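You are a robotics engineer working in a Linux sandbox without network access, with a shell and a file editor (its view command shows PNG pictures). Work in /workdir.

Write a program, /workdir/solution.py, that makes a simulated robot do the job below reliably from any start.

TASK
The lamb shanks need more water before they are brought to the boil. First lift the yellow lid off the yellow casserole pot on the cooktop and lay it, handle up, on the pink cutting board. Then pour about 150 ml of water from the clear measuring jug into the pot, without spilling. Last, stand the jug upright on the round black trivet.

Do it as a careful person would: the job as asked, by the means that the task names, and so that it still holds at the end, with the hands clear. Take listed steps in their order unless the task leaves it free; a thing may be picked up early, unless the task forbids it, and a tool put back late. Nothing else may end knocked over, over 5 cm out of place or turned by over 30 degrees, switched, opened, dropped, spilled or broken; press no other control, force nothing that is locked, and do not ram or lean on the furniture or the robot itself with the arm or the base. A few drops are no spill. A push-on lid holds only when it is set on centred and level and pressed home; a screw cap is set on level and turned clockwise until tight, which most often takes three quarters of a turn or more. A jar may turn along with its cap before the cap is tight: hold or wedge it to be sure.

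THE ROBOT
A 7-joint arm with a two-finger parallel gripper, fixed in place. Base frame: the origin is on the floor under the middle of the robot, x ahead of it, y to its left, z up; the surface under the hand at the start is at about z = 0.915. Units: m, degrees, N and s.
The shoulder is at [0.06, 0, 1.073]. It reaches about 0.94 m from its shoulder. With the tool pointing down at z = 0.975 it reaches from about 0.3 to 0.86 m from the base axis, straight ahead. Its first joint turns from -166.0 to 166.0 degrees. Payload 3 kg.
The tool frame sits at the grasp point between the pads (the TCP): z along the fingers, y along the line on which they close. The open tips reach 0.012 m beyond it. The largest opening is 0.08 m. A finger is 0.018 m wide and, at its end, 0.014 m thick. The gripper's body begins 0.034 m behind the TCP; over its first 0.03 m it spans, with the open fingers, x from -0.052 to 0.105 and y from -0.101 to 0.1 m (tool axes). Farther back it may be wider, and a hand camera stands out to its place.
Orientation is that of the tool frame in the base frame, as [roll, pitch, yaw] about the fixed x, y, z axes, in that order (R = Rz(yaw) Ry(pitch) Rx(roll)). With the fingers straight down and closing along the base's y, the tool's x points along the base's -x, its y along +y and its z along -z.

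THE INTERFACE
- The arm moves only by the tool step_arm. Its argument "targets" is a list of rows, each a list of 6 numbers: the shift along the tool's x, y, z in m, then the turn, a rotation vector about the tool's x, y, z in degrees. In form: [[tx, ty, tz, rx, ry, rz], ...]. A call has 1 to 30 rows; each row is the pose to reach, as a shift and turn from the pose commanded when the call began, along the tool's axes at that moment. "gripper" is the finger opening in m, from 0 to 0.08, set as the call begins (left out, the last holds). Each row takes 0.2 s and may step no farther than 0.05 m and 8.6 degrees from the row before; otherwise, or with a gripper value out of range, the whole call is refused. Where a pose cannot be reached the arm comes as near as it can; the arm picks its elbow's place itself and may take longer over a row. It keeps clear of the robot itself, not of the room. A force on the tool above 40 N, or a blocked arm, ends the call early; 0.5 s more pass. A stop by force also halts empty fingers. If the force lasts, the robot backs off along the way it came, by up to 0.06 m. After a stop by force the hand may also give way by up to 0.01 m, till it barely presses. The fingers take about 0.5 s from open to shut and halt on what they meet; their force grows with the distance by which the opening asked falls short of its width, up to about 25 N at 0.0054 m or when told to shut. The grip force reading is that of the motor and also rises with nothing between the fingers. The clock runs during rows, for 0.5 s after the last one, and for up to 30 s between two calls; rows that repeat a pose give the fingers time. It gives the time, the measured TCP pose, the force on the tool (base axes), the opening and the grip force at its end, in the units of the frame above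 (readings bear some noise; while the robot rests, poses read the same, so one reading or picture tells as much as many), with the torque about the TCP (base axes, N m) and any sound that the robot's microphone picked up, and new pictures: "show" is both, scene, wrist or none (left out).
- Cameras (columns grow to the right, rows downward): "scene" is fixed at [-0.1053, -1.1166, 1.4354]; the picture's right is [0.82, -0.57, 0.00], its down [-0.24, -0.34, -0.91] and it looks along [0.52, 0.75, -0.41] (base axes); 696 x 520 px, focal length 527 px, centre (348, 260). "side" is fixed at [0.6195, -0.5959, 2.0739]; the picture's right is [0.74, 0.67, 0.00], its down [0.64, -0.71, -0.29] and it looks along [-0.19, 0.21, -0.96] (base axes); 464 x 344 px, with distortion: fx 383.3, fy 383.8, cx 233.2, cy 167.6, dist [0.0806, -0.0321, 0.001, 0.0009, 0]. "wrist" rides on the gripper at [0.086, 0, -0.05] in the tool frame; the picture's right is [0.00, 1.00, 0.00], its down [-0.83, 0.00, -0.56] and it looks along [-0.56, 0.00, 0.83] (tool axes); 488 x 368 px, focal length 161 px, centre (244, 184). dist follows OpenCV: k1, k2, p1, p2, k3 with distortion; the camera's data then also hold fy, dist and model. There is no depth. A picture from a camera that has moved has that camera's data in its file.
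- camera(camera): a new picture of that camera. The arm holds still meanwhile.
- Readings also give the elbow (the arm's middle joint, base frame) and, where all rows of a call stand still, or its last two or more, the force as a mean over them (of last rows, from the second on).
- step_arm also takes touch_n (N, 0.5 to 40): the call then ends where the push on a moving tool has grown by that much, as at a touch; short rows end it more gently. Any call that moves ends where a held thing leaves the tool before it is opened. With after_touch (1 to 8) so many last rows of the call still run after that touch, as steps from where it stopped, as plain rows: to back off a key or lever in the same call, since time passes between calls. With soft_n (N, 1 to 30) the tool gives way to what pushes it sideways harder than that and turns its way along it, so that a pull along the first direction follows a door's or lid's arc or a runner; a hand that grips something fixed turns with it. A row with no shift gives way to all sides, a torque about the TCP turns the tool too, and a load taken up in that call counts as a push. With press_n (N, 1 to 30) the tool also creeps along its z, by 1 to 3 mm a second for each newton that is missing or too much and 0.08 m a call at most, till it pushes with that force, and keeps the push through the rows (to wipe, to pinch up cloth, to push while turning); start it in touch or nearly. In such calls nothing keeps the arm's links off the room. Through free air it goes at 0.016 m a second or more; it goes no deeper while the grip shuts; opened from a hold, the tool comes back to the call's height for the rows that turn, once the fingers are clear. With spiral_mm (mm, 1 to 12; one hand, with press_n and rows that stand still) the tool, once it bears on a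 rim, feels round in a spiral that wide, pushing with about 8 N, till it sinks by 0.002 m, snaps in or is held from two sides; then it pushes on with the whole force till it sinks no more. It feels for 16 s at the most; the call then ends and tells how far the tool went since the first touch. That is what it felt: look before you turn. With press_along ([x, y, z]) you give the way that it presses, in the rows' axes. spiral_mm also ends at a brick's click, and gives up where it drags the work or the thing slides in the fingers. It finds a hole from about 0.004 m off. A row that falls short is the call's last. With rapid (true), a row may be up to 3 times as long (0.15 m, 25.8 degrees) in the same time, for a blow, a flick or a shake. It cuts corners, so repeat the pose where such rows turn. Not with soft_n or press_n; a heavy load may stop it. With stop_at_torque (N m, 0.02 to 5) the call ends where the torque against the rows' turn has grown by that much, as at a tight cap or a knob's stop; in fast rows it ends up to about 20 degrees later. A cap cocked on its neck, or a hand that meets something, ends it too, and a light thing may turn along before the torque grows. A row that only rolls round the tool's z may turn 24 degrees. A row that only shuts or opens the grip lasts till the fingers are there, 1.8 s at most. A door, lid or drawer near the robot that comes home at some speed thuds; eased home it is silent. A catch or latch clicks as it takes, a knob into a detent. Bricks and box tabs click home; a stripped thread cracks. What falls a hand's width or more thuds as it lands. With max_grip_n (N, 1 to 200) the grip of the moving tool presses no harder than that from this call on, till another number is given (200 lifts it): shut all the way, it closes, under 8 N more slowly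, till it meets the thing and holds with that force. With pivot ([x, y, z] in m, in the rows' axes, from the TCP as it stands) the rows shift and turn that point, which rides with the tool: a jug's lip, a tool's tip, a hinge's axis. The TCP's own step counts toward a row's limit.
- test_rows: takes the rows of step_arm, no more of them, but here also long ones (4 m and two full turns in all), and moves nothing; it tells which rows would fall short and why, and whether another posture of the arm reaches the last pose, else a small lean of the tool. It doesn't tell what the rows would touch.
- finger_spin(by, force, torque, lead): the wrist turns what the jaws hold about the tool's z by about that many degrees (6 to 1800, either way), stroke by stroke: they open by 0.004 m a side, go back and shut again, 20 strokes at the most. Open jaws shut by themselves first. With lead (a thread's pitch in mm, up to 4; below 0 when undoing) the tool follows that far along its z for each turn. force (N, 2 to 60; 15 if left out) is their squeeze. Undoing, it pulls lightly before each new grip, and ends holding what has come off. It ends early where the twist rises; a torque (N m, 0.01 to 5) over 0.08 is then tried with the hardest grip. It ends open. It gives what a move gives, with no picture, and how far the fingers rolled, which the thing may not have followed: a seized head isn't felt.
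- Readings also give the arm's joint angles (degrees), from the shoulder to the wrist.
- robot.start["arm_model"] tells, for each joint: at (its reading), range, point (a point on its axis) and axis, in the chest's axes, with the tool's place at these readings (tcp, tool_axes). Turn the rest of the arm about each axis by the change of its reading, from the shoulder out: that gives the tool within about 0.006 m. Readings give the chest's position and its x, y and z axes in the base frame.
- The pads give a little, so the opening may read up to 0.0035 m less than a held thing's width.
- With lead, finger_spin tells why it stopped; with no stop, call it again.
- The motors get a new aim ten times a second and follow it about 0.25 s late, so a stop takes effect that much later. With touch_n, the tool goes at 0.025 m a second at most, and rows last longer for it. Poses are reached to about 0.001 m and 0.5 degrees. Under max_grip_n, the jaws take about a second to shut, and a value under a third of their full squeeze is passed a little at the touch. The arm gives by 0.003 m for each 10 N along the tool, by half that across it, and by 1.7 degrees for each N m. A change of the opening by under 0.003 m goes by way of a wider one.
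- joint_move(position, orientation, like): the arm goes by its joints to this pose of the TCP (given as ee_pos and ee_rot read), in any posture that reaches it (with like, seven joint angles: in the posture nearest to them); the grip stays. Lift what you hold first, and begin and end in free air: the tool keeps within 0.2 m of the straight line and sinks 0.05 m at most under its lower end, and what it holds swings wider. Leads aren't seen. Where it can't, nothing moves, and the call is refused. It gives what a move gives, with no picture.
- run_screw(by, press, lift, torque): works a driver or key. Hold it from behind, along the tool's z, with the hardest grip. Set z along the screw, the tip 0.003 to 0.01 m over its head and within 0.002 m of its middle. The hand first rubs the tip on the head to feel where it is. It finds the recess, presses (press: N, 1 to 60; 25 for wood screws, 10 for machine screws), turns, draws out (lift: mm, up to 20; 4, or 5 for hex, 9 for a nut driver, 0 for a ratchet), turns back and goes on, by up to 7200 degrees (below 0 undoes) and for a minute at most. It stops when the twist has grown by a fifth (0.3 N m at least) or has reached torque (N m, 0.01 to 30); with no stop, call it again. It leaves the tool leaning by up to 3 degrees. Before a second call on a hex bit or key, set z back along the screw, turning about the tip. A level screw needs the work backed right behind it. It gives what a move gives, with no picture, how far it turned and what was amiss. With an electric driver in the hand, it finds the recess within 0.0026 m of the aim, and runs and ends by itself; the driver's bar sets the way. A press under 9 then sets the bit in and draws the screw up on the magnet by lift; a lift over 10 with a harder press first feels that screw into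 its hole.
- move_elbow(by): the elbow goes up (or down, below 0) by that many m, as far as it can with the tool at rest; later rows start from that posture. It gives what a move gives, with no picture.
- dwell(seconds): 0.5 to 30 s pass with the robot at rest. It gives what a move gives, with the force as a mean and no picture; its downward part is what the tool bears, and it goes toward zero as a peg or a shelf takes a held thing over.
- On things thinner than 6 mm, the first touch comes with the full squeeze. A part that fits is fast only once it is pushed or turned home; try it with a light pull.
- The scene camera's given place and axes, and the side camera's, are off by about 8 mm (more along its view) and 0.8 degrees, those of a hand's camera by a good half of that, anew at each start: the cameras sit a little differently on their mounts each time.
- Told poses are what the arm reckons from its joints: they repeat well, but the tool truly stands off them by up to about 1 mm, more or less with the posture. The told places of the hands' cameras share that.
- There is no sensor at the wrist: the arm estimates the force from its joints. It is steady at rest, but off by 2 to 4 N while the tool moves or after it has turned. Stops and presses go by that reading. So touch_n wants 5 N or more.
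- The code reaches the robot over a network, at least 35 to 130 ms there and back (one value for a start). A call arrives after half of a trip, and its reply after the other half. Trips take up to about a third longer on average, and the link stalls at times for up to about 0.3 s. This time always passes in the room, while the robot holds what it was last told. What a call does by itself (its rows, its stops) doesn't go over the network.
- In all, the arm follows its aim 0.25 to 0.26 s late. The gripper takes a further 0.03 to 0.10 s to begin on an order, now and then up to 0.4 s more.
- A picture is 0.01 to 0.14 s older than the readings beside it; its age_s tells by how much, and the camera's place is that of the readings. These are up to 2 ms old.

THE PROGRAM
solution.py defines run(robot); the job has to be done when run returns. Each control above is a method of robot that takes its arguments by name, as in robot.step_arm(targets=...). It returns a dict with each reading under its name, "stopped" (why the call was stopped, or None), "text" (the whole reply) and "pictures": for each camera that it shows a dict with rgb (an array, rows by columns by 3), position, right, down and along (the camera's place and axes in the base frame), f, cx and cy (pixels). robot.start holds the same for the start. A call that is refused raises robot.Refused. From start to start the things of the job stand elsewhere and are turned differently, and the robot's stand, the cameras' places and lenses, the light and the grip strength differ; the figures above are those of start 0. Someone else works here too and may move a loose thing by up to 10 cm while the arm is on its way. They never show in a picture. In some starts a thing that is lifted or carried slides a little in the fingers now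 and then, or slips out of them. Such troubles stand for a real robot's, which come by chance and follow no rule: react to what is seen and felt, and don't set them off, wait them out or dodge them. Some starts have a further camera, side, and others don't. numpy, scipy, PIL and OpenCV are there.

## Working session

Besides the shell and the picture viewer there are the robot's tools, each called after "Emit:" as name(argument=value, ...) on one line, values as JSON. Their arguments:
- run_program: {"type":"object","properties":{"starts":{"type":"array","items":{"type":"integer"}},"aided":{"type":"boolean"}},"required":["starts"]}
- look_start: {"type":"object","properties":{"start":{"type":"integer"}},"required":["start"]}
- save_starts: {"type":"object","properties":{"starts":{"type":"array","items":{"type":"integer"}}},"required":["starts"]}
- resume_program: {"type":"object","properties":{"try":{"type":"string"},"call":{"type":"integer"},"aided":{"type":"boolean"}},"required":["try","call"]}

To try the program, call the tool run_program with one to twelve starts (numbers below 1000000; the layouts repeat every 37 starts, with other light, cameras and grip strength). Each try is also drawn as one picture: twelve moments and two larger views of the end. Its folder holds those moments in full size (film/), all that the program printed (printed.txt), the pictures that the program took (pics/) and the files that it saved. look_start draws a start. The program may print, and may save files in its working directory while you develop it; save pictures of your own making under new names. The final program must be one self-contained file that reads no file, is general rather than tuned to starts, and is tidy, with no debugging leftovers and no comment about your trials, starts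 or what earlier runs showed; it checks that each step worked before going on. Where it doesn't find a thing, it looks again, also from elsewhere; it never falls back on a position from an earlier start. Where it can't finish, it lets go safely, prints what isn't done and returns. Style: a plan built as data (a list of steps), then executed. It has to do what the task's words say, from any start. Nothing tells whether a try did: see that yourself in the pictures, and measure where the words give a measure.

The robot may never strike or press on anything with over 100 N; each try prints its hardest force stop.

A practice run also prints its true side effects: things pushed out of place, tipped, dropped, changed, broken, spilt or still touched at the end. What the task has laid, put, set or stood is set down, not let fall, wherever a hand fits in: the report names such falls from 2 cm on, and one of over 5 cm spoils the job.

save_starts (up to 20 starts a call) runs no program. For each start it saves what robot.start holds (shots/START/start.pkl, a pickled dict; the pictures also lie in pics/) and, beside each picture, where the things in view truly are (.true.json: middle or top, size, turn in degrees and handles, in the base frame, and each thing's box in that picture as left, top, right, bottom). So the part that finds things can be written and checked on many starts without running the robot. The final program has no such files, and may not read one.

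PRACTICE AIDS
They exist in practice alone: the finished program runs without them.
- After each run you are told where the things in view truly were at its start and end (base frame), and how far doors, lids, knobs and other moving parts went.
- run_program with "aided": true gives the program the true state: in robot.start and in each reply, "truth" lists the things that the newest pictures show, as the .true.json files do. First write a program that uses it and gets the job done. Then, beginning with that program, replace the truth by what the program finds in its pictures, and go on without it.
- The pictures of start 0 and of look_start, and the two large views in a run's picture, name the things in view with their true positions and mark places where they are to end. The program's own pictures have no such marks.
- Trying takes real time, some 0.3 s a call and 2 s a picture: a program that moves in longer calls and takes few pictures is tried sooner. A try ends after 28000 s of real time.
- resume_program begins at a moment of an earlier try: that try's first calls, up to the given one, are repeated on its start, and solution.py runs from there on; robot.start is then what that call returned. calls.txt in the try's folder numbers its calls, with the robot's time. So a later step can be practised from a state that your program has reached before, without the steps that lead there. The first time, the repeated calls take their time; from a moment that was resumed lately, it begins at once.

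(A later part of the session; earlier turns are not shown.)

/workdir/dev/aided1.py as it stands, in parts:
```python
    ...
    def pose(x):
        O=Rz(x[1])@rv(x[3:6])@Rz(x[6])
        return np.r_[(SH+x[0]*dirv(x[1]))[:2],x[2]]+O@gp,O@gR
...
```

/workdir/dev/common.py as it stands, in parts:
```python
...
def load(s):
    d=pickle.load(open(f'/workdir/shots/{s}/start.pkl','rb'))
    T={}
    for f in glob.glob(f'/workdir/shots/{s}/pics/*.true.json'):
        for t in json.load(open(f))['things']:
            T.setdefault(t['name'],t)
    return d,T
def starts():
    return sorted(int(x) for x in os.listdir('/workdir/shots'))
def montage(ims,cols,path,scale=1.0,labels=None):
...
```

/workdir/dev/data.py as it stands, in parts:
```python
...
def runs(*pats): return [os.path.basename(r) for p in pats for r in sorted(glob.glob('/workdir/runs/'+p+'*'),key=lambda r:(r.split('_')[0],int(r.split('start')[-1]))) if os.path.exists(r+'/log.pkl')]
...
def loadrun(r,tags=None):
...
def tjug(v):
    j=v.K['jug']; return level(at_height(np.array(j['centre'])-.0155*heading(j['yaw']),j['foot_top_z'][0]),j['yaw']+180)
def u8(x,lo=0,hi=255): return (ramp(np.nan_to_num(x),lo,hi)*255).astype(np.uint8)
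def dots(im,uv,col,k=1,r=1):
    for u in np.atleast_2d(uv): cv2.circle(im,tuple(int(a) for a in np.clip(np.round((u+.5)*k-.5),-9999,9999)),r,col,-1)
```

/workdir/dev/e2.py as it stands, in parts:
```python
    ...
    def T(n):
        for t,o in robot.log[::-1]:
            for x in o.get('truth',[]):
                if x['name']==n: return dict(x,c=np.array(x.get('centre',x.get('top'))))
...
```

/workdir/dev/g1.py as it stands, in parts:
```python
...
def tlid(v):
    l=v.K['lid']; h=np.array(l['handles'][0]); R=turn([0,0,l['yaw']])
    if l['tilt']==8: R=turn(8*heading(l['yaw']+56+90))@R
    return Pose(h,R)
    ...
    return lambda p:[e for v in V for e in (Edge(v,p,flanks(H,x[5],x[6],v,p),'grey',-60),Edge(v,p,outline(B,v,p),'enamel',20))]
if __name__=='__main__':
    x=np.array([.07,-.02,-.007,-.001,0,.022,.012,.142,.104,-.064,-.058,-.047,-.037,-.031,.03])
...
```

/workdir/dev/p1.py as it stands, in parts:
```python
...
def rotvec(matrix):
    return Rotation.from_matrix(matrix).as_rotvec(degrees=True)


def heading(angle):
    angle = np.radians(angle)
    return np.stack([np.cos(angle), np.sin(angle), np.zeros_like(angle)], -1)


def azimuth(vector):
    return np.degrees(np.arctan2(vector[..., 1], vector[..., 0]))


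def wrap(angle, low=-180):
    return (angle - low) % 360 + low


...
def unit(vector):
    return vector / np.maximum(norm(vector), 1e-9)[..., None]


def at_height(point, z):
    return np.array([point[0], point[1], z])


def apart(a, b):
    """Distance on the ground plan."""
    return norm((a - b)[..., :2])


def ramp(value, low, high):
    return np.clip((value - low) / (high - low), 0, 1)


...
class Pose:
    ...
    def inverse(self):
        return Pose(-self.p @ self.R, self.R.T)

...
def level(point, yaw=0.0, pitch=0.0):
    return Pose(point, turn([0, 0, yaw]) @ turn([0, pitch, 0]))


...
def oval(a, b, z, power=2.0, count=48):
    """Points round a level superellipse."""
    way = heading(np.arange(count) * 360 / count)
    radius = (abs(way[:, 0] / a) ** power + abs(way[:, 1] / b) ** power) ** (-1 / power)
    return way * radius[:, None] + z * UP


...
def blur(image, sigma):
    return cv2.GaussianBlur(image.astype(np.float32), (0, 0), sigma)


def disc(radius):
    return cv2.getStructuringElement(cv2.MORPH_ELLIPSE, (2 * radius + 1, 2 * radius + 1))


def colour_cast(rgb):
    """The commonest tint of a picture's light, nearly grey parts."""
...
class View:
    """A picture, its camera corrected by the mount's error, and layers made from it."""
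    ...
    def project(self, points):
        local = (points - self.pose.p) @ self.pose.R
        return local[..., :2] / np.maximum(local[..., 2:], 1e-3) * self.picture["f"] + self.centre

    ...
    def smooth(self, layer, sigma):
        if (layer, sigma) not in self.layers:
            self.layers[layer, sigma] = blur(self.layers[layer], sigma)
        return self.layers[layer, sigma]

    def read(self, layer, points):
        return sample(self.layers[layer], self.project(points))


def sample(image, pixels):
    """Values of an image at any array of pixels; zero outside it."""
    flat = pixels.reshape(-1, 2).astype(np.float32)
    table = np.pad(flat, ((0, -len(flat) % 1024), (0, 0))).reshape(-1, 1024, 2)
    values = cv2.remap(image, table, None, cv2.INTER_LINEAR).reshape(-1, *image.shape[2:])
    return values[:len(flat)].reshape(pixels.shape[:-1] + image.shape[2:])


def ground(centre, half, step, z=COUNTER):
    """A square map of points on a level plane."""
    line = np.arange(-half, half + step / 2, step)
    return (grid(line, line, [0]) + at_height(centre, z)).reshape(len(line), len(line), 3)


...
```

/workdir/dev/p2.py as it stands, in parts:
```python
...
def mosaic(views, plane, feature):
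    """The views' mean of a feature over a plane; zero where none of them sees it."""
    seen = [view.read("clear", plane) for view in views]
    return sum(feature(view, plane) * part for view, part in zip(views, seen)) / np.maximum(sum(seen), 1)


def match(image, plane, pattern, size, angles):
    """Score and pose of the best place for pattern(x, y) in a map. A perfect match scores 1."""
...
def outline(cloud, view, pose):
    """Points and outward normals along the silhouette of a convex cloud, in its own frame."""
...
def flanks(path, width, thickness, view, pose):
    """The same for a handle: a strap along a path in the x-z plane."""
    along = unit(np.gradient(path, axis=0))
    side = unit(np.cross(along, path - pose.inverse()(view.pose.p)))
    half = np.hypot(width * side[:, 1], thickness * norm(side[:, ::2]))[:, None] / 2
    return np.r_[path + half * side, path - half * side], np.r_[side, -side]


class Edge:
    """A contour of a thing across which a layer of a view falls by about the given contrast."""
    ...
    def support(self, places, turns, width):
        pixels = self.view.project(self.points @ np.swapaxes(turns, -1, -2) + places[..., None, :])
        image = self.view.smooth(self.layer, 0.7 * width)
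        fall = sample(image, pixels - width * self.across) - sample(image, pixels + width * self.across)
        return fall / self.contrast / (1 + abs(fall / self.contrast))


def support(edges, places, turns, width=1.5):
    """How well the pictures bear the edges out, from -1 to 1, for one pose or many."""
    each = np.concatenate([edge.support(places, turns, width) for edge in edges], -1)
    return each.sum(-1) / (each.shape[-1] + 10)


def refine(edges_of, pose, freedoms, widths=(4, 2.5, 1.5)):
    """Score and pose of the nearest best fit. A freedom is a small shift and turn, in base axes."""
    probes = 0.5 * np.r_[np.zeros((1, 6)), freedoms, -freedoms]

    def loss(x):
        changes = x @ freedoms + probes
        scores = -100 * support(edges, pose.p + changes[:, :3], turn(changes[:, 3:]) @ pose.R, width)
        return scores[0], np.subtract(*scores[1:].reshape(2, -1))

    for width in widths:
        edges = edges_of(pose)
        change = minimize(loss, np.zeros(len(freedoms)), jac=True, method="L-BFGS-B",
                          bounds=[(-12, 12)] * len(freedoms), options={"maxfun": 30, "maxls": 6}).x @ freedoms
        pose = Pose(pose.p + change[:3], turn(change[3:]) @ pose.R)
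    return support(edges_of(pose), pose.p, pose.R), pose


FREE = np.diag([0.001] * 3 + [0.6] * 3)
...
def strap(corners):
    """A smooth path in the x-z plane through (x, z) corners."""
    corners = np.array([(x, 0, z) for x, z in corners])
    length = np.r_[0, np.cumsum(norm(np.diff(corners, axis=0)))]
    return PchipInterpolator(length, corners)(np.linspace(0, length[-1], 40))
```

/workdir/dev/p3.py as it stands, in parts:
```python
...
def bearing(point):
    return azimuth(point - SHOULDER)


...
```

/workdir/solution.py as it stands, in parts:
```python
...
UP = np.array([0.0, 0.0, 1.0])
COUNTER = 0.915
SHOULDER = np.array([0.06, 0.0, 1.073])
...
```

View /tmp/m.png

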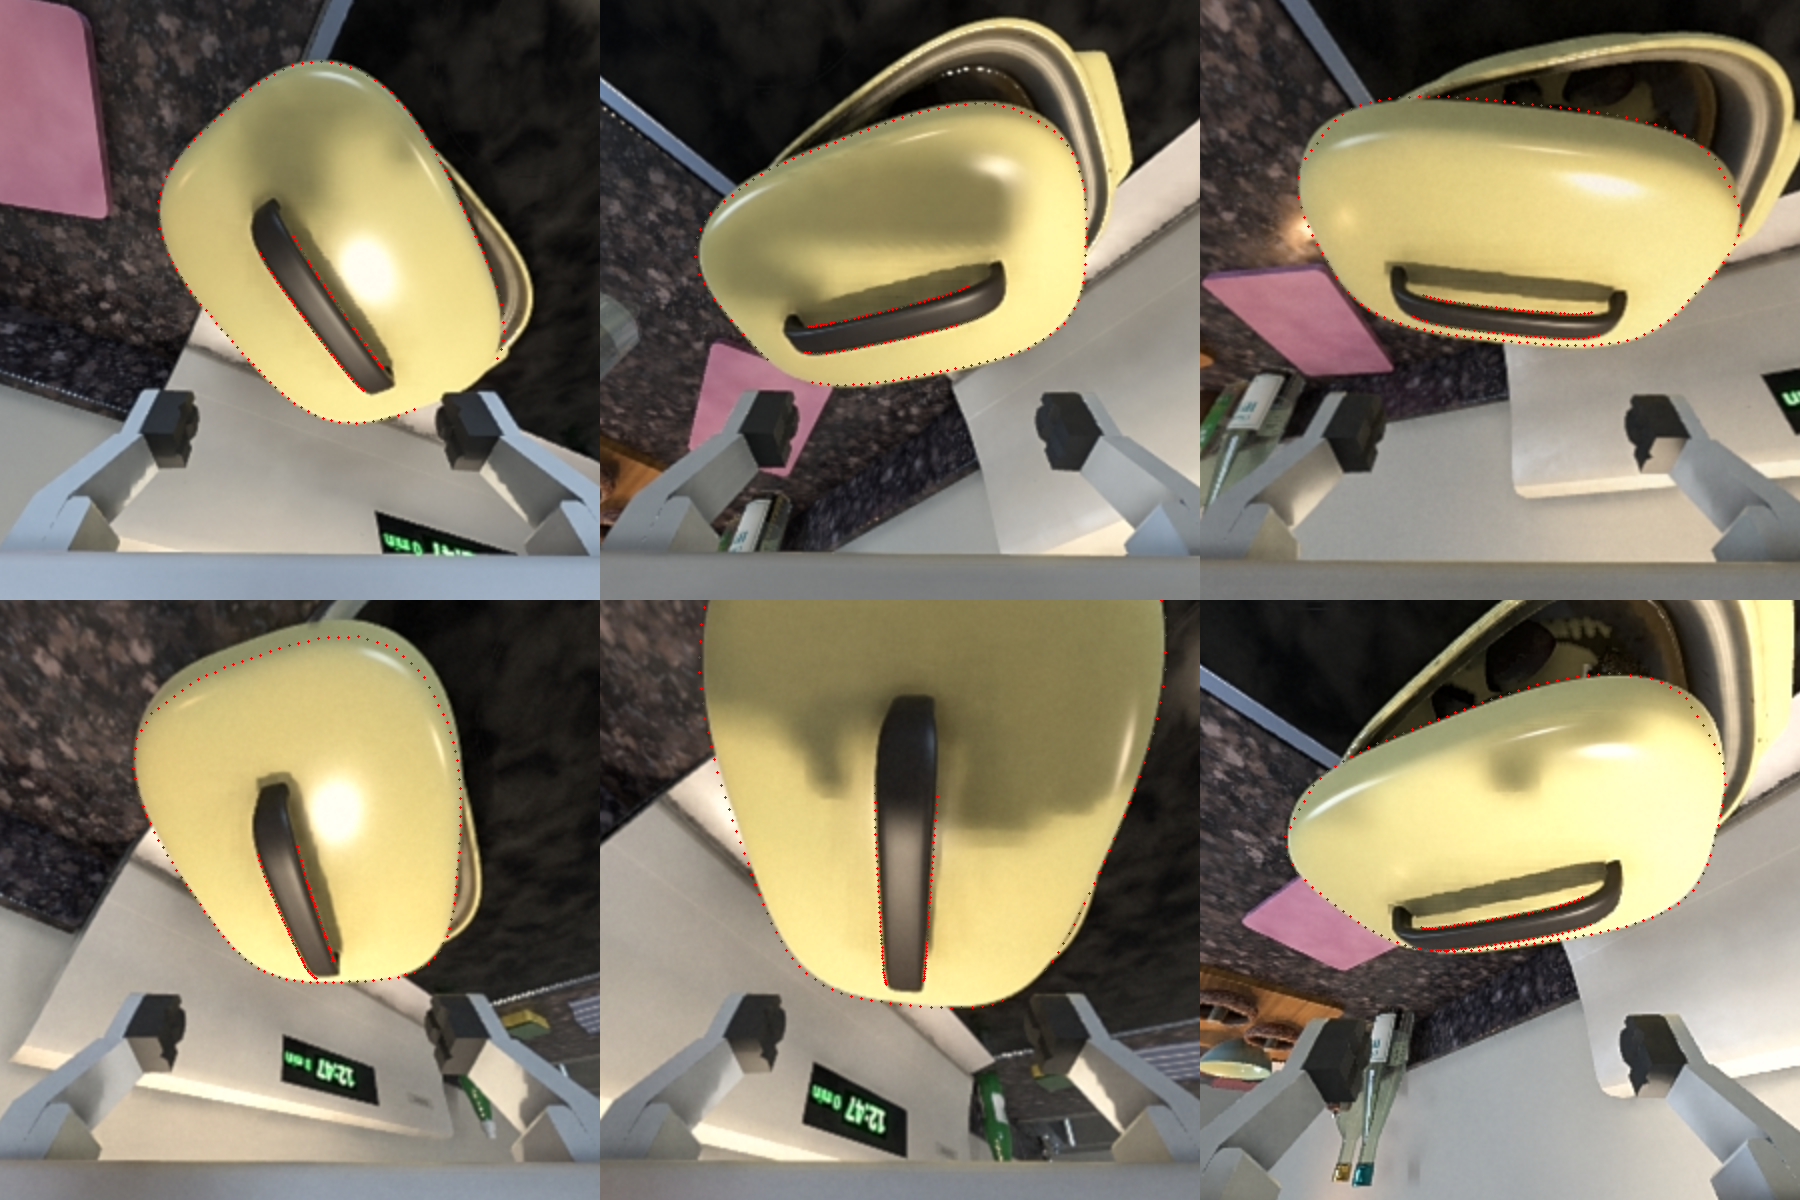

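```bash
cd /workdir/dev && cat > g2.py <<'E'
from data import *
def model(x):
    H=strap([(.063,x[0]),(.078,x[1]),(x[2],.112),(x[3],.095),(x[4],.045)])
    rim=oval(x[7],x[7],x[8]); rim[:,0]+=x[9]*np.exp(-(azimuth(rim)/(x[10]*1000))**2)
    return H,np.r_[oval(x[11],x[11],x[12]),rim],oval(x[13],x[13],x[14],count=90)
def edges(V,x):
    H,B,W=model(x)
    return lambda p:[e for v in V for e in (Edge(v,p,flanks(H,x[5],x[6],v,p),'veil',2),Edge(v,p,outline(B,v,p),'veil',2),Edge(v,p,(W,unit(W*[1,1,0])),'veil',2))]
if __name__=='__main__':
    x=np.array([.124,.122,.089,.0955,.0955,.022,.011,.06,.145,.011,.016,.05,0,.05,.043])
    S=[loadrun(r,['jugview','jugpre']) for r in runs('013')]
    P=[tjug(V[0]) for V in S]
    for it in range(3):
        def f(y):
            return -np.mean([support(edges(V,y/1000)(p),p.p,p.R,2 if it==0 else 1.5) for V,p in zip(S,P)])*100
        x=minimize(f,x*1000,method='L-BFGS-B',options=dict(eps=.2,maxfun=250)).x/1000; print(x*1000,f(x*1000))
        P=[refine(edges(V,x),p,FREE[[0,1,2,5]],(2,1.5))[1] for V,p in zip(S,P)]
        E=np.array([np.r_[(tjug(V[0]).inverse()*p).p*1000,rotvec((tjug(V[0]).inverse()*p).R)] for V,p in zip(S,P)]); print(E.mean(0),E.std(0))
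    ims=[]
    for V,p in list(zip(S,P))[3:6]:
        for v in V:
            im=cv2.resize(np.dstack([u8(v.smooth('veil',1),0,35)]*3),None,fx=2,fy=2)
            for e in edges([v],x)(p): dots(im,v.project(p(e.points[::3])),(255,0,0),2)
            u=(v.project(p([-.02,0,.1]))*2).astype(int); h=190 if v.tag=='jugview' else 300
            ims.append(cv2.resize(cv2.getRectSubPix(im,(2*h,2*h),(float(u[0]),float(u[1]))),(380,380)))
    montage(ims,5,'/tmp/m.png')
E
time python3 g2.py
```

```text
[123.793 123.821  87.455  98.554  95.859  25.637   9.765  60.124 145.16   10.501  15.782  50.045  -0.38   55.327  33.556] -50.82218
[-0.712 -0.221  0.198  0.     0.    -0.85 ] [0.646 0.464 0.388 0.    0.    3.825]
[123.793 123.812  87.452  98.559  95.859  25.641   9.767  60.106 145.149  10.513  15.785  50.044  -0.38   55.32   33.56 ] -51.249035
[-0.694 -0.238  0.253  0.     0.    -0.847] [0.686 0.459 0.363 0.    0.    3.857]
[123.786 123.662  87.154  99.149  96.332  26.857  10.247  59.911 145.195  12.004  15.65   50.091  -0.556  55.205  34.414] -51.42358
[-0.89  -0.212  0.265  0.     0.    -0.991] [0.66  0.471 0.374 0.    0.    3.883]
real	0m54.519s
user	0m57.675s
sys	0m0.437s
```

View /tmp/m.png

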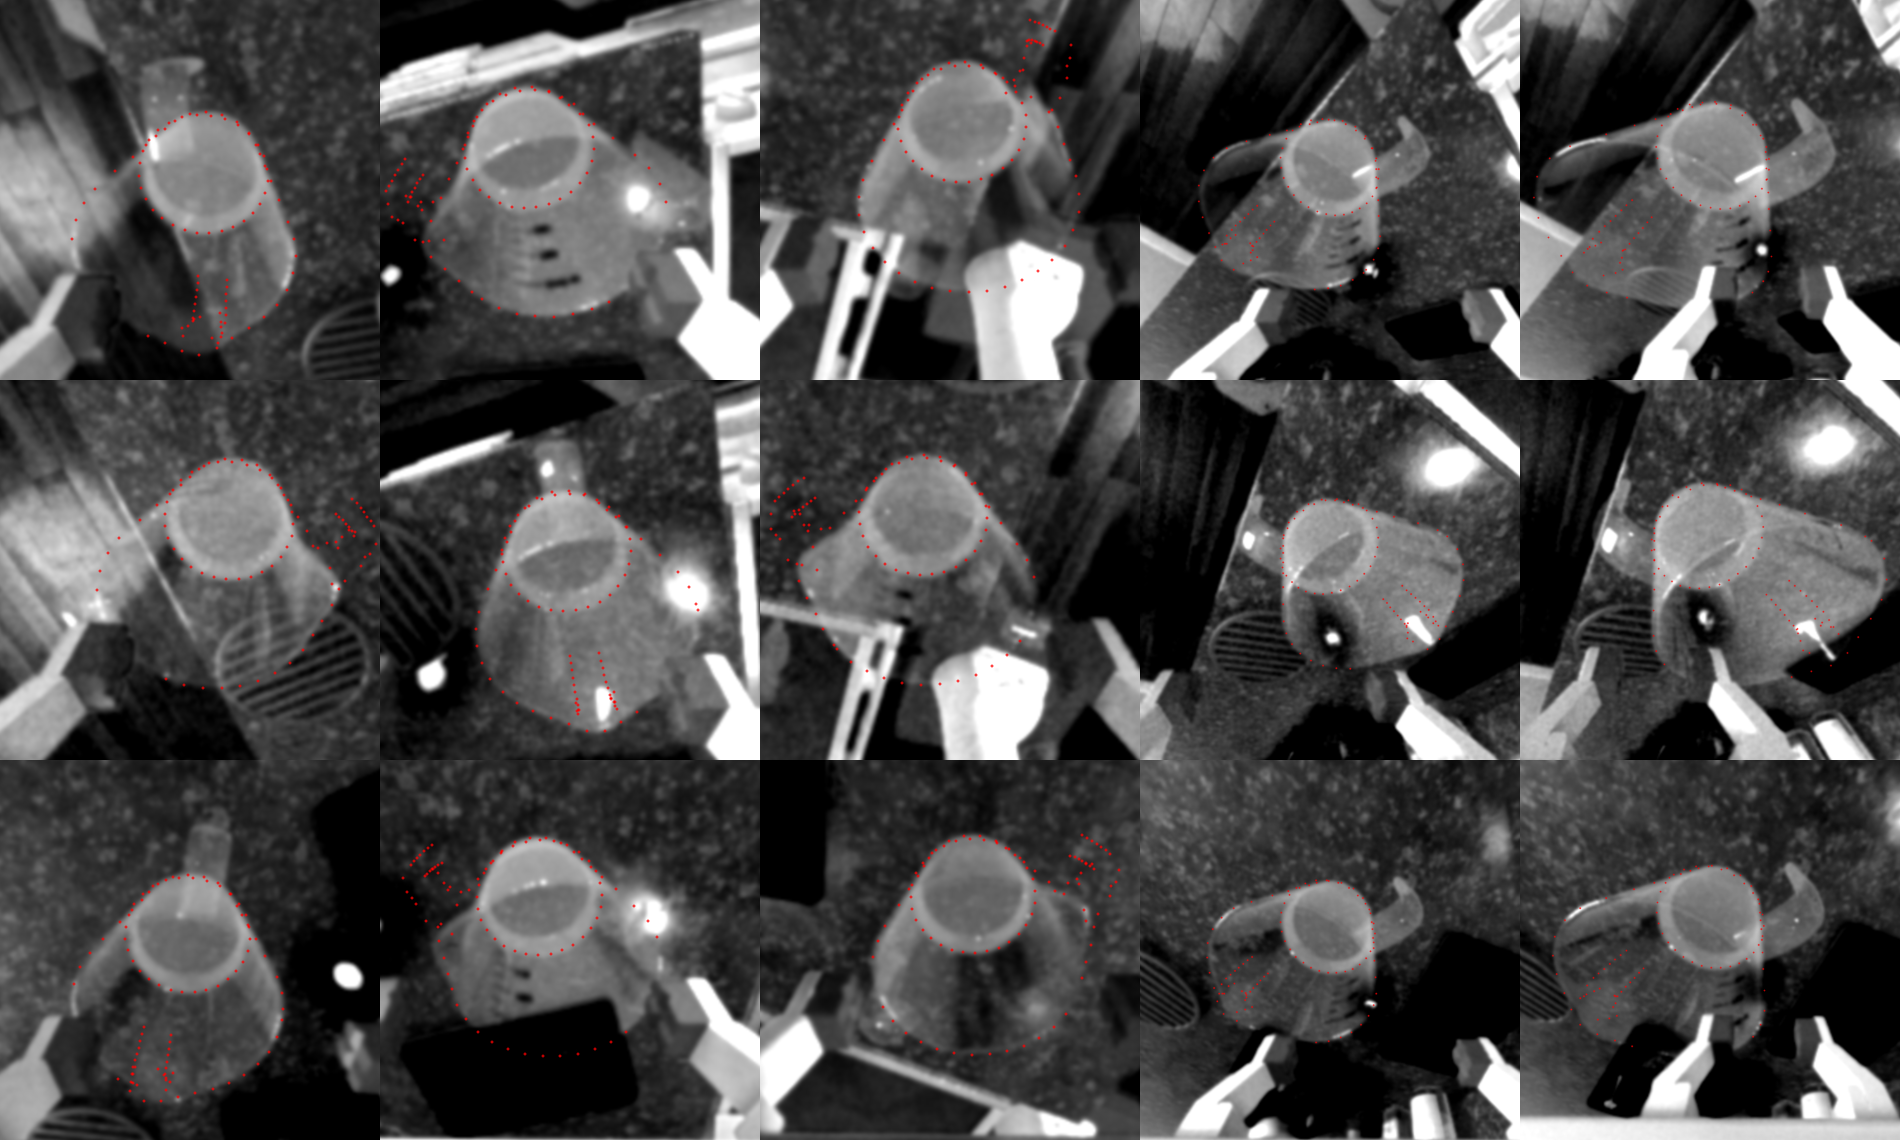

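```bash
cd /workdir/dev && python3 - <<'E'
s=open('g2.py').read()
s=s.replace("(x[4],.045)])","(x[4],.045)])*[-1,1,1]")
s=s.replace("Edge(v,p,(W,unit(W*[1,1,0])),'veil',2)","Edge(v,p,far(W,v,p),'veil',2)")
s=s.replace("def edges","def far(W,v,p):\n    W=W[abs(wrap(azimuth(W)-azimuth(p.inverse()(v.pose.p))))>112]; return W,unit(W*[1,1,0])\ndef edges")
s=s.replace("list(zip(S,P))[3:6]","list(zip(S,P))[5:7]").replace("(255,0,0),2)","(255,0,0),2,1+(v.tag=='jugpre'))")
open('g2.py','w').write(s)
E
time python3 g2.py
```

```text
[132.66  131.788  93.521  95.499  93.967  21.496  15.089  60.333 145.148   9.671  16.148  49.582  -0.333  49.539  43.298] -62.195213
[-0.681 -0.223  0.226  0.     0.    -0.024] [0.847 0.447 0.401 0.    0.    0.374]
[132.375 132.561  95.25   95.364  94.952  23.203  12.694  59.893 145.096  11.404  16.73   50.057  -0.632  50.005  43.723] -62.540634
[-0.943 -0.178  0.375  0.     0.    -0.014] [0.748 0.465 0.416 0.    0.    0.346]
[132.384 132.552  95.292  95.173  94.887  23.179  12.62   59.812 145.057  11.433  16.737  50.007  -0.632  50.02   43.74 ] -62.834843
[-1.053 -0.179  0.49   0.     0.    -0.018] [0.756 0.455 0.402 0.    0.    0.334]
real	0m58.514s
user	1m3.130s
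sys	0m0.325s
```

View /tmp/m.png

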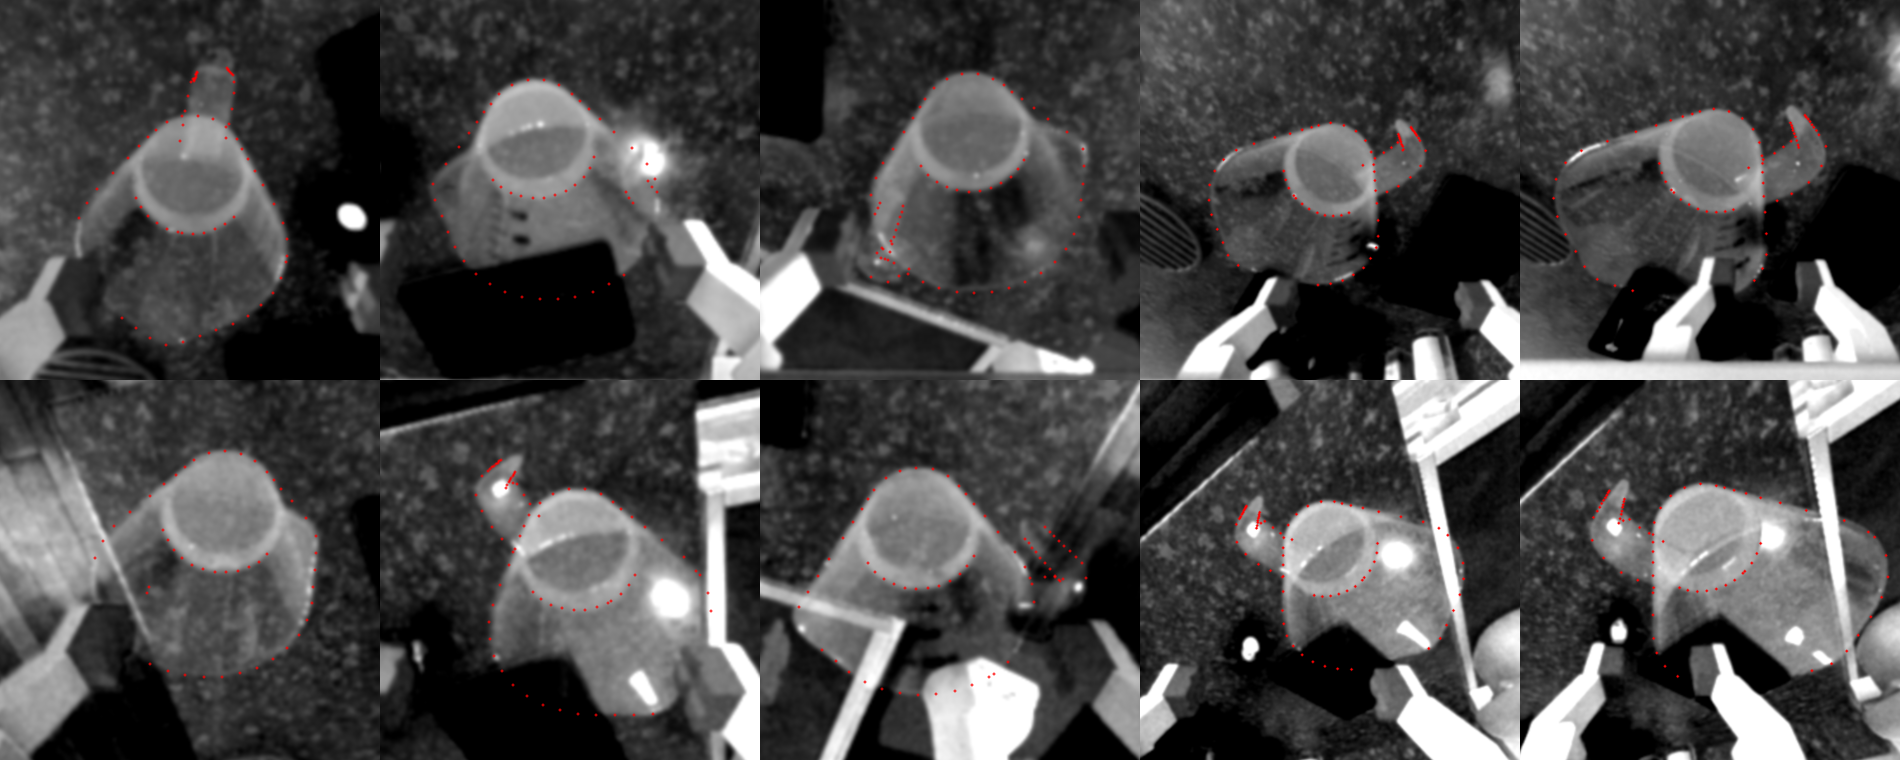

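```bash
cd /workdir/dev && cat >> p2.py <<'E'
# The lid's frame sits in the middle of its handle, x along the bar.
LID_HEIGHT = 0.068
LID_RIM = oval(0.139, 0.102, -LID_HEIGHT, 3.2)
LID_BODY = np.r_[LID_RIM, LID_RIM + 0.024 * UP, LID_RIM * [0.6, 0.6, 0.5]]
LID_HANDLE = strap([(-0.072, -0.017), (-0.06, -0.0055), (-0.04, -0.002), (0, 0),
                    (0.04, -0.002), (0.06, -0.0055), (0.072, -0.017)])

# The jug's frame sits in the middle of its foot, x toward the spout.
JUG_HEIGHT, JUG_FOOT, JUG_FLARE, JUG_WALL = 0.145, 0.05, 0.069, 0.003
JUG_LIP = np.array([0.071, 0.0, JUG_HEIGHT])
JUG_BODY = np.r_[oval(JUG_FOOT, JUG_FOOT, 0), oval(0.06, 0.06, JUG_HEIGHT),
                 oval(0.012, 0.012, 0) + JUG_LIP - [0.012, 0, 0]]
JUG_HANDLE = strap([(-0.062, 0.1325), (-0.078, 0.132), (-0.09, 0.125), (-0.095, 0.111), (-0.095, 0.042)])

BOARD_HALF, BOARD_TOP = np.array([0.125, 0.085]), COUNTER + 0.014
TRIVET_RADIUS, TRIVET_PITCH, TRIVET_TOP = 0.09, 0.0205, COUNTER + 0.018
POT_HALF, POT_TOP = np.array([0.138, 0.1]), COUNTER + 0.11


def balanced(plus, minus):
    return plus / plus.sum() - minus / minus.sum()


def detail(layer, size, contrast):
    """A map feature: whether a layer is brighter or darker than its surroundings."""
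    def feature(view, plane):
        image = view.read(layer, plane)
        return np.tanh((blur(image, 0.8) - blur(image, size)) / contrast)
    return feature


def find_patch(view, layer, z):
    """Roughly where the largest patch of a colour within reach lies, or None."""
    plane = ground(SHOULDER, 1.1, 0.005, z)
    patch = (view.read(layer, plane) * view.read("clear", plane) > 0.6) & (apart(plane, SHOULDER) < 1.1)
    labels, _ = ndimage.label(cv2.morphologyEx(patch.astype(np.uint8), cv2.MORPH_OPEN, disc(2)))
    sizes = np.bincount(labels.ravel(), minlength=2)[1:]
    return plane[labels == sizes.argmax() + 1].mean(0) if sizes.max() > 500 else None


def find_board(views, near, half=0.35):
    """Pink speaks for the board and bare counter against it; what covers it says nothing."""
    def feature(view, plane):
        pink = view.read("pink", plane)
        lid = cv2.morphologyEx(view.read("yellow", plane), cv2.MORPH_CLOSE, disc(12))
        return pink - (1 - pink) * (1 - lid) * ramp(view.read("grey", plane), 110, 80)

    def pattern(x, y):
        return 1.0 * ((abs(x) < BOARD_HALF[0]) & (abs(y) < BOARD_HALF[1]))

    plane = ground(near, half, 0.003, BOARD_TOP)
    return match(mosaic(views, plane, feature), plane, pattern, 0.16, np.arange(1, 180, 3))


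def find_trivet(views, near, half=0.25):
    def pattern(x, y):
        radius = np.hypot(x, y)
        slats = np.cos(2 * np.pi * y / TRIVET_PITCH) * (radius < 0.08)
        return slats + (abs(radius - 0.083) < 0.003) - 0.7 * (abs(radius - 0.075) < 0.004)

    plane = ground(near, half, 0.0025, TRIVET_TOP)
    return match(mosaic(views, plane, detail("grey", 4, 3)), plane, pattern, 0.09, np.arange(0, 180, 4))


def find_pot(views, near, half=0.33):
    """The open pot: a yellow rim round a dark inside."""
    def pattern(x, y):
        size = (abs(x / POT_HALF[0]) ** 3 + abs(y / POT_HALF[1]) ** 3) ** (1 / 3)
        return balanced(abs(size - 0.98) < 0.03, abs(size - 0.8) < 0.1)

    plane = ground(near, half, 0.003, POT_TOP)
    yellow = mosaic(views, plane, lambda view, points: 2 * view.read("yellow", points) - 1)
    return match(yellow, plane, pattern, 0.15, np.arange(0, 180, 3))


def fit_lid(views, pose, widths=(4, 2.5, 1.5)):
    def edges(lid):
        return ([Edge(view, lid, flanks(LID_HANDLE, 0.023, 0.0125, view, lid), "grey", -60) for view in views]
                + [Edge(view, lid, outline(LID_BODY, view, lid), "enamel", 20) for view in views])
    return refine(edges, pose, FREE, widths)


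def find_lid(views, near, half=0.22):
    """Looks at several heights for a dark bar on yellow, then fits the whole lid."""
    def feature(view, plane):
        dark = (1 - view.read("yellow", plane)) * ramp(view.read("grey", plane), 170, 120)
        return view.read("yellow", plane) - dark

    def pattern(x, y):
        return balanced((abs(x) < 0.1) & (abs(y) < 0.035) & ((abs(x) > 0.08) | (abs(y) > 0.016)),
                        (abs(x) < 0.06) & (abs(y) < 0.009))

    planes = [ground(near, half, 0.004, z) for z in COUNTER + np.arange(0.065, 0.2, 0.012)]
    guesses = [match(mosaic(views, plane, feature), plane, pattern, 0.11, np.arange(0, 180, 6))
               for plane in planes]
    return best_of(fit_lid(views, pose, (8, 5, 3, 1.5)) for _, pose in sorted(guesses, key=score_of)[-3:])


def score_of(finding):
    return finding[0]


def best_of(findings):
    return max(findings, key=score_of)


def inner_radius(z):
    return JUG_FOOT - JUG_WALL + JUG_FLARE * z


def millilitres(water):
    """What the upright jug holds with its water line at that height."""
    return 1e6 * np.pi * (inner_radius(water) ** 3 - inner_radius(JUG_WALL) ** 3) / (3 * JUG_FLARE)


def body_edges(views, jug):
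    return [Edge(view, jug, outline(JUG_BODY, view, jug), "veil", 2) for view in views]


def handle_edges(views, jug):
    return [Edge(view, jug, flanks(JUG_HANDLE, 0.023, 0.0125, view, jug), "veil", 2) for view in views]


def water_edges(views, jug, water):
    """The far half of the water line, which stays level if the jug leans a little."""
    edges = []
    for view in views:
        way = heading(azimuth(jug.inverse()(view.pose.p)) + np.linspace(115, 245, 50))
        z = water - inner_radius(water) * way @ jug.R[2] / jug.R[2, 2]
        edges.append(Edge(view, jug, (way * inner_radius(z)[:, None] + np.outer(z, UP), way), "veil", 3))
    return edges


def find_water(views, jug):
    """Score and height of the water line."""
    def scored(heights):
        return best_of((support(water_edges(views, jug, z), jug.p, jug.R), z) for z in heights)
    return scored(scored(np.arange(0.008, 0.11, 0.002))[1] + np.arange(-0.002, 0.002, 0.0002))


def fit_jug(views, pose, freedoms, widths=(4, 2.5, 1.5)):
    return refine(lambda jug: body_edges(views, jug) + handle_edges(views, jug), pose, freedoms, widths)


def find_jug(views, near, half=0.2, floor=COUNTER):
    """Looks at several heights for the water's disc, fits the body to it, then finds the handle."""
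    def pattern(x, y):
        beyond = np.hypot(x, y) - inner_radius(water)
        return balanced(abs(beyond + 0.004) < 0.003, abs(beyond - 0.004) < 0.003)

    guesses = []
    for water in np.arange(0.014, 0.11, 0.01):
        plane = ground(near, half, 0.003, floor + water)
        guesses.append(match(mosaic(views, plane, detail("veil", 3, 1)), plane, pattern, 0.065, [0]))
    _, body = best_of(refine(lambda jug: body_edges(views, jug), level(at_height(pose.p, floor)), FREE[:2])
                      for _, pose in sorted(guesses, key=score_of)[-3:])
    turned = (level(body.p, yaw) for yaw in range(0, 360, 4))
    _, pose = best_of((support(body_edges(views, jug) + handle_edges(views, jug), jug.p, jug.R, 2.5), jug)
                      for jug in turned)
    return fit_jug(views, pose, FREE[[0, 1, 2, 5]], (2.5, 1.5))


E
cat > t10.py <<'E'
from data import *
from g1 import tlid
rng=np.random.default_rng(0)
def err(T,f): d=T.inverse()*f[1]; e=np.r_[d.p*1000,rotvec(d.R)]; return '%.2f [%s]'%(f[0],' '.join('%.1f'%x for x in e if abs(x)>1e-6))
def flat(t,f): return '%.2f [%.0f %.0f]'%(f[0],1000*apart(np.array(t.get('centre',t.get('top'))),f[1].p),wrap(2*(t['yaw']-f[1].yaw))/2)
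def elid(T,f): return err(T if T.R[:,0]@f[1].R[:,0]>0 else T*level([0,0,0],180),f)
off=lambda p:np.array(p)+.1*heading(rng.uniform(0,360))
if __name__=='__main__':
  for r in runs('013'):
    V=loadrun(r); G=lambda t:[v for v in V if v.tag==t]; S=G('survey'); K=S[-1].K; t=time.time()
    b=find_board(S,off(K['board']['centre'])); mid=SHOULDER+.6*heading(bearing(b[1].p)-15)
    print(r[4:],'B',flat(K['board'],b),'T',flat(K['trivet'],find_trivet(S,mid,.6)),flat(K['trivet'],find_trivet(G('trivetview'),off(K['trivet'].get('top',K['trivet'].get('centre'))))),'L',elid(tlid(S[-1]),find_lid(G('lidview'),off(K['lid']['centre']))),'%.1fs'%(time.time()-t))
    J=tjug(S[-1]); t=time.time(); j0=find_jug(S,mid,.6); j=find_jug(G('jugview'),off(J.p)); j1=find_jug(G('jugpre')[:1],off(J.p)); j2=fit_jug(G('jugview')+G('jugpre'),j[1],FREE[[0,1,2,5]]); w=find_water(G('jugview')+G('jugpre'),j2[1])
    print('     J',err(J,j0),err(J,j),err(J,j1),'W %.2f %.0f'%(w[0],millilitres(w[1])),'%.1fs'%(time.time()-t))
E
python3 t10.py
```

```text
start2 B 0.97 [4 -1] T 0.82 [2 -1] 0.86 [1 -1] L 0.54 [-2.3 1.8 0.9 -0.5 -0.5 0.9] 1.7sTraceback (most recent call last):
  File "/workdir/dev/t10.py", line 13, in <module>
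    J=tjug(S[-1]); t=time.time(); j0=find_jug(S,mid,.6); j=find_jug(G('jugview'),off(J.p)); j1=find_jug(G('jugpre')[:1],off(J.p)); j2=fit_jug(G('jugview')+G('jugpre'),j[1],FREE[[0,1,2,5]]); w=find_water(G('jugview')+G('jugpre'),j2[1])
                                     ~~~~~~~~^^^^^^^^^^
  File "/workdir/dev/p2.py", line 250, in find_jug
    _, body = best_of(refine(lambda jug: body_edges(views, jug), level(at_height(pose.p, floor)), FREE[:2])
              ~~~~~~~^^^^^^^^^^^^^^^^^^^^^^^^^^^^^^^^^^^^^^^^^^^^^^^^^^^^^^^^^^^^^^^^^^^^^^^^^^^^^^^^^^^^^^
                      for _, pose in sorted(guesses, key=score_of)[-3:])
                      ^^^^^^^^^^^^^^^^^^^^^^^^^^^^^^^^^^^^^^^^^^^^^^^^^^
  File "/workdir/dev/p2.py", line 199, in best_of
    return max(findings, key=score_of)
  File "/workdir/dev/p2.py", line 250, in <genexpr>
    _, body = best_of(refine(lambda jug: body_edges(views, jug), level(at_height(pose.p, floor)), FREE[:2])
                      ~~~~~~^^^^^^^^^^^^^^^^^^^^^^^^^^^^^^^^^^^^^^^^^^^^^^^^^^^^^^^^^^^^^^^^^^^^^^^^^^^^^^^
  File "/workdir/dev/p2.py", line 77, in refine
    change = minimize(loss, np.zeros(len(freedoms)), jac=True, method="L-BFGS-B",
             ~~~~~~~~^^^^^^^^^^^^^^^^^^^^^^^^^^^^^^^^^^^^^^^^^^^^^^^^^^^^^^^^^^^^
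                      bounds=[(-12, 12)] * len(freedoms), options={"maxfun": 30, "maxls": 6}).x @ freedoms
                      ^^^^^^^^^^^^^^^^^^^^^^^^^^^^^^^^^^^^^^^^^^^^^^^^^^^^^^^^^^^^^^^^^^^^^^^
    res = _minimize_lbfgsb(fun, x0, args, jac, bounds,
                           callback=callback, **options)
    sf = _prepare_scalar_function(fun, x0, jac=jac, args=args, epsilon=eps,
                                  bounds=bounds,
                                  finite_diff_rel_step=finite_diff_rel_step,
                                  workers=workers)
    sf = ScalarFunction(fun, x0, args, grad, hess,
                        finite_diff_rel_step, bounds, epsilon=epsilon,
                        workers=workers)
    self._update_fun()
    ~~~~~~~~~~~~~~~~^^
    fx = self._wrapped_fun(self.x)
    fx = self.f(np.copy(x), *self.args)
    self._compute_if_needed(x, *args)
    ~~~~~~~~~~~~~~~~~~~~~~~^^^^^^^^^^
    fg = self.fun(x, *args)
  File "/workdir/dev/p2.py", line 72, in loss
    scores = -100 * support(edges, pose.p + changes[:, :3], turn(changes[:, 3:]) @ pose.R, width)
                    ~~~~~~~^^^^^^^^^^^^^^^^^^^^^^^^^^^^^^^^^^^^^^^^^^^^^^^^^^^^^^^^^^^^^^^^^^^^^^
  File "/workdir/dev/p2.py", line 62, in support
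    each = np.concatenate([edge.support(places, turns, width) for edge in edges], -1)
                           ~~~~~~~~~~~~^^^^^^^^^^^^^^^^^^^^^^
  File "/workdir/dev/p2.py", line 56, in support
    fall = sample(image, pixels - width * self.across) - sample(image, pixels + width * self.across)
           ~~~~~~^^^^^^^^^^^^^^^^^^^^^^^^^^^^^^^^^^^^^
  File "/workdir/dev/p1.py", line 186, in sample
    values = cv2.remap(image, table, None, cv2.INTER_LINEAR).reshape(-1, *image.shape[2:])
             ~~~~~~~~~^^^^^^^^^^^^^^^^^^^^^^^^^^^^^^^^^^^^^^
cv2.error: OpenCV(4.12.0) /io/opencv/modules/imgproc/src/imgwarp.cpp:1703: error: (-215:Assertion failed) !_map1.empty() in function 'remap'
```

```bash
cd /workdir/dev && sed -i 's/((0, -len(flat) % 1024), (0, 0))/((0, 1024 - len(flat) % 1024), (0, 0))/' p1.py && sed -i 's/each.shape\[-1\] + 10/each.shape[-1] + 20/' p2.py && python3 t10.py 2>&1 | tail -30
```

```text
start2 B 0.97 [4 -1] T 0.82 [2 -1] 0.86 [1 -1] L 0.52 [-2.2 1.7 0.9 -0.4 -0.5 0.9] 1.4s
     J 0.61 [-1.2 0.8 0.2 0.8] 0.58 [-0.7 1.0 0.7 0.1] 0.54 [0.4 0.8 -1.1 0.4] W 0.59 308 1.5s
start7 B 0.98 [1 1] T 0.88 [2 0] 0.84 [1 0] L 0.52 [-0.2 0.6 1.6 -0.3 -0.3 0.9] 1.3s
     J 0.44 [-244.5 356.4 0.3 -48.6] 0.70 [-0.7 -0.9 0.9 -0.6] 0.60 [-1.8 -0.2 1.8 -0.4] W 0.62 300 1.6s
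start12 B 0.97 [1 -1] T 0.84 [2 0] 0.83 [2 0] L 0.51 [0.1 1.5 1.0 -0.2 0.0 0.7] 1.3s
     J 0.51 [267.3 -462.3 5.7 97.2] 0.56 [-0.6 -0.1 -0.4 -0.0] 0.65 [-0.2 0.5 -1.0 -0.2] W 0.54 305 1.5s
start15 B 0.98 [1 0] T 0.84 [1 -1] 0.82 [1 -1] L 0.49 [-0.4 -0.1 1.4 -0.2 0.0 0.8] 1.3s
     J 0.45 [329.9 413.9 2.9 -133.9] 0.51 [-0.9 -0.2 1.1 -0.6] 0.63 [-1.3 0.6 2.4 1.3] W 0.60 311 1.6s
start19 B 0.97 [1 -1] T 0.75 [1 2] 0.79 [1 2] L 0.47 [0.1 0.8 1.9 -0.1 0.2 0.7] 1.4s
     J 0.51 [342.8 -368.4 10.8 121.8] 0.54 [-0.0 0.4 1.2 0.9] 0.64 [-0.4 -0.9 0.9 -0.9] W 0.58 309 1.6s
start21 B 0.97 [2 1] T 0.87 [1 0] 0.88 [1 0] L 0.50 [-0.0 1.0 1.6 -0.1 0.3 0.6] 1.3s
     J 0.47 [254.4 198.1 7.7 -120.2] 0.60 [-0.9 -1.0 1.3 -0.2] 0.65 [-2.0 -0.5 0.9 0.4] W 0.63 309 1.6s
start26 B 0.98 [2 -1] T 0.75 [2 0] 0.81 [2 0] L 0.49 [-0.7 0.7 1.5 -0.2 0.3 0.7] 1.3s
     J 0.43 [62.1 -526.7 1.9 120.3] 0.61 [-1.7 -0.1 0.7 0.8] 0.65 [-2.2 -0.5 0.2 0.6] W 0.51 309 1.5s
start28 B 0.98 [2 -1] T 0.71 [1 -1] 0.75 [1 -1] L 0.48 [-0.8 0.6 1.4 -0.1 -0.1 0.6] 1.3s
     J 0.39 [158.3 -527.3 -2.5 105.1] 0.60 [-2.0 0.5 1.5 0.7] 0.59 [-1.3 -0.0 0.7 -3.1] W 0.39 303 1.6s
start30 B 0.97 [2 1] T 0.84 [3 -1] 0.85 [1 -1] L 0.50 [-2.7 1.4 0.9 -0.3 -0.6 0.9] 1.3s
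     J 0.42 [-101.2 672.9 -1.3 -170.3] 0.51 [-0.9 -1.1 1.1 0.1] 0.45 [1.6 -1.0 -1.0 13.7] W 0.64 303 1.7s
start33 B 0.98 [0 -1] T 0.80 [2 0] 0.80 [2 0] L 0.51 [1.0 0.3 1.0 -0.0 0.3 0.8] 1.3s
     J 0.43 [-510.6 -293.4 2.9 27.7] 0.55 [0.2 -0.5 0.8 0.1] 0.51 [0.3 -0.2 -0.8 170.1] W 0.36 308 1.5s
start34 B 0.95 [3 -1] T 0.79 [1 -2] 0.77 [1 -2] L 0.49 [-0.0 1.7 1.8 -0.2 -0.2 0.8] 1.3s
     J 0.38 [-140.1 412.9 -0.3 -63.4] 0.73 [-0.8 0.1 0.5 0.4] 0.55 [-0.5 -0.3 1.6 -0.5] W 0.63 301 1.5s
start36 B 0.99 [1 0] T 0.65 [1 1] 0.69 [1 1] L 0.50 [1.4 1.6 1.6 -0.2 0.3 0.6] 1.3s
     J 0.65 [-1.5 -0.4 1.6 -0.1] 0.58 [-1.9 0.2 0.6 0.1] 0.61 [-3.0 -0.0 1.2 -0.0] W 0.65 303 1.6s
```

```bash
cd /workdir/dev && python3 - <<'E'
s=open('p2.py').read()
s=s.replace('''def detail(layer, size, contrast):
    """A map feature: whether a layer is brighter or darker than its surroundings."""
    def feature(view, plane):
        image = view.read(layer, plane)
        return np.tanh((blur(image, 0.8) - blur(image, size)) / contrast)
    return feature
''','''def detail(image, size, contrast):
    """From -1 where a map is darker than its surroundings to 1 where it is lighter."""
    return np.tanh((blur(image, 0.8) - blur(image, size)) / contrast)
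''')
s=s.replace('''    return match(mosaic(views, plane, detail("grey", 4, 3)), plane, pattern, 0.09, np.arange(0, 180, 4))''','''    stripes = mosaic(views, plane, lambda view, points: detail(view.read("grey", points), 4, 3))
    return match(stripes, plane, pattern, 0.09, np.arange(0, 180, 4))''')
s=s.replace('''then finds the handle."""
''','''then finds the handle."""
    def feature(view, plane):
        veil = view.read("veil", plane)
        bluish = ramp(blur(veil, 1) / (view.read("grey", plane) + 1), 0.1, 0.2)
        return np.minimum(detail(veil, 3, 1), bluish)

''').replace('detail("veil", 3, 1))','feature)')
open('p2.py','w').write(s)
E
python3 t10.py 2>&1 | grep J; cat > t11.py <<'E'
from t10 import *
from common import load,starts
for s in starts():
    d,T=load(s); o=[]
    for cn in ('wrist','scene'):
        c=d['pictures'][cn]; v=View(c,cast=colour_cast(c['rgb']))
        for l,z,n in (('yellow',1.02,'casserole lid'),('pink',BOARD_TOP,'pink cutting board')):
            p=find_patch(v,l,z); o.append('--' if p is None else '%.0f'%(100*apart(p,np.array(T[n]['centre']))))
    print(s,':',*o,end=' | ')
E
python3 t11.py
```

```text
     J 0.61 [-1.2 0.8 0.3 0.8] 0.58 [-0.7 1.0 0.7 0.1] 0.54 [0.4 0.8 -1.1 0.4] W 0.59 308 1.6s
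     J 0.44 [-454.3 164.2 -10.4 -119.8] 0.70 [-0.7 -0.9 0.9 -0.6] 0.60 [-1.8 -0.2 1.8 -0.4] W 0.62 300 1.6s
     J 0.52 [-1.2 0.5 1.9 0.4] 0.56 [-0.6 -0.1 -0.4 -0.0] 0.65 [-0.2 0.5 -1.0 -0.2] W 0.54 305 1.6s
     J 0.59 [-0.6 -0.2 0.9 -0.8] 0.51 [-0.9 -0.2 1.1 -0.6] 0.63 [-1.3 0.6 2.4 1.3] W 0.60 311 1.7s
     J 0.43 [665.7 -269.0 -6.4 -24.5] 0.54 [-0.0 0.4 1.2 0.9] 0.64 [-0.4 -0.8 0.8 -0.8] W 0.58 309 1.7s
     J 0.43 [54.8 475.2 0.1 160.3] 0.60 [-0.9 -1.0 1.3 -0.2] 0.65 [-2.1 -0.5 0.8 0.5] W 0.63 309 1.8s
     J 0.57 [-1.4 -0.7 2.9 -1.9] 0.61 [-1.7 -0.1 0.7 0.8] 0.65 [-2.2 -0.5 0.2 0.6] W 0.51 309 1.9s
     J 0.37 [496.4 -551.9 0.3 100.8] 0.60 [-2.0 0.5 1.5 0.7] 0.59 [-1.3 -0.0 0.7 -3.1] W 0.39 303 1.9s
     J 0.61 [318.4 703.3 11.5 -152.6] 0.51 [-0.9 -1.1 1.1 0.1] 0.45 [1.6 -1.0 -1.0 13.7] W 0.64 305 2.0s
     J 0.45 [-467.7 -632.7 -12.6 -121.3] 0.55 [0.2 -0.5 0.8 0.1] 0.51 [0.3 -0.2 -0.8 170.1] W 0.36 308 1.9s
     J 0.71 [-0.3 -0.3 2.1 -0.1] 0.73 [-0.8 0.1 0.4 0.5] 0.55 [-0.5 -0.3 1.6 -0.5] W 0.63 301 1.9s
     J 0.65 [-1.5 -0.4 1.6 -0.1] 0.58 [-1.8 0.2 0.7 0.2] 0.61 [-3.0 -0.0 1.2 -0.0] W 0.65 303 1.8s
0 : 2 1 5 2 | 1 : 2 1 4 3 | 2 : 3 1 4 4 | 3 : 89 1 4 6 | 4 : 1 1 4 2 | 5 : 1 1 3 2 | 6 : 2 1 7 6 | 7 : 2 1 2 3 | 8 : 1 1 5 2 | 9 : 4 1 3 1 | 10 : 2 0 1 1 | 11 : 1 1 5 5 | 12 : 4 0 2 2 | 13 : 1 1 2 1 | 14 : 12 1 7 1 | 15 : 3 0 6 2 | 16 : 3 1 4 2 | 17 : 1 1 0 2 | 18 : 1 5 3 2 | 19 : 1 0 7 1 | 20 : 3 1 5 4 | 21 : 8 1 2 1 | 22 : 7 2 3 1 | 23 : 2 1 3 1 | 24 : 2 0 5 3 | 25 : 0 1 3 1 | 26 : 6 1 5 1 | 27 : 2 1 3 2 | 28 : -- 1 3 1 | 29 : 2 1 5 1 | 30 : 5 0 0 1 | 31 : 2 0 1 1 | 32 : 1 1 2 2 | 33 : 8 0 3 1 | 34 : 3 2 3 2 | 35 : 4 3 1 2 | 36 : 1 1 5 3 | 37 : 1 3 5 3 | 38 : 2 1 6 4 | 39 : 2 2 7 6 | 
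```

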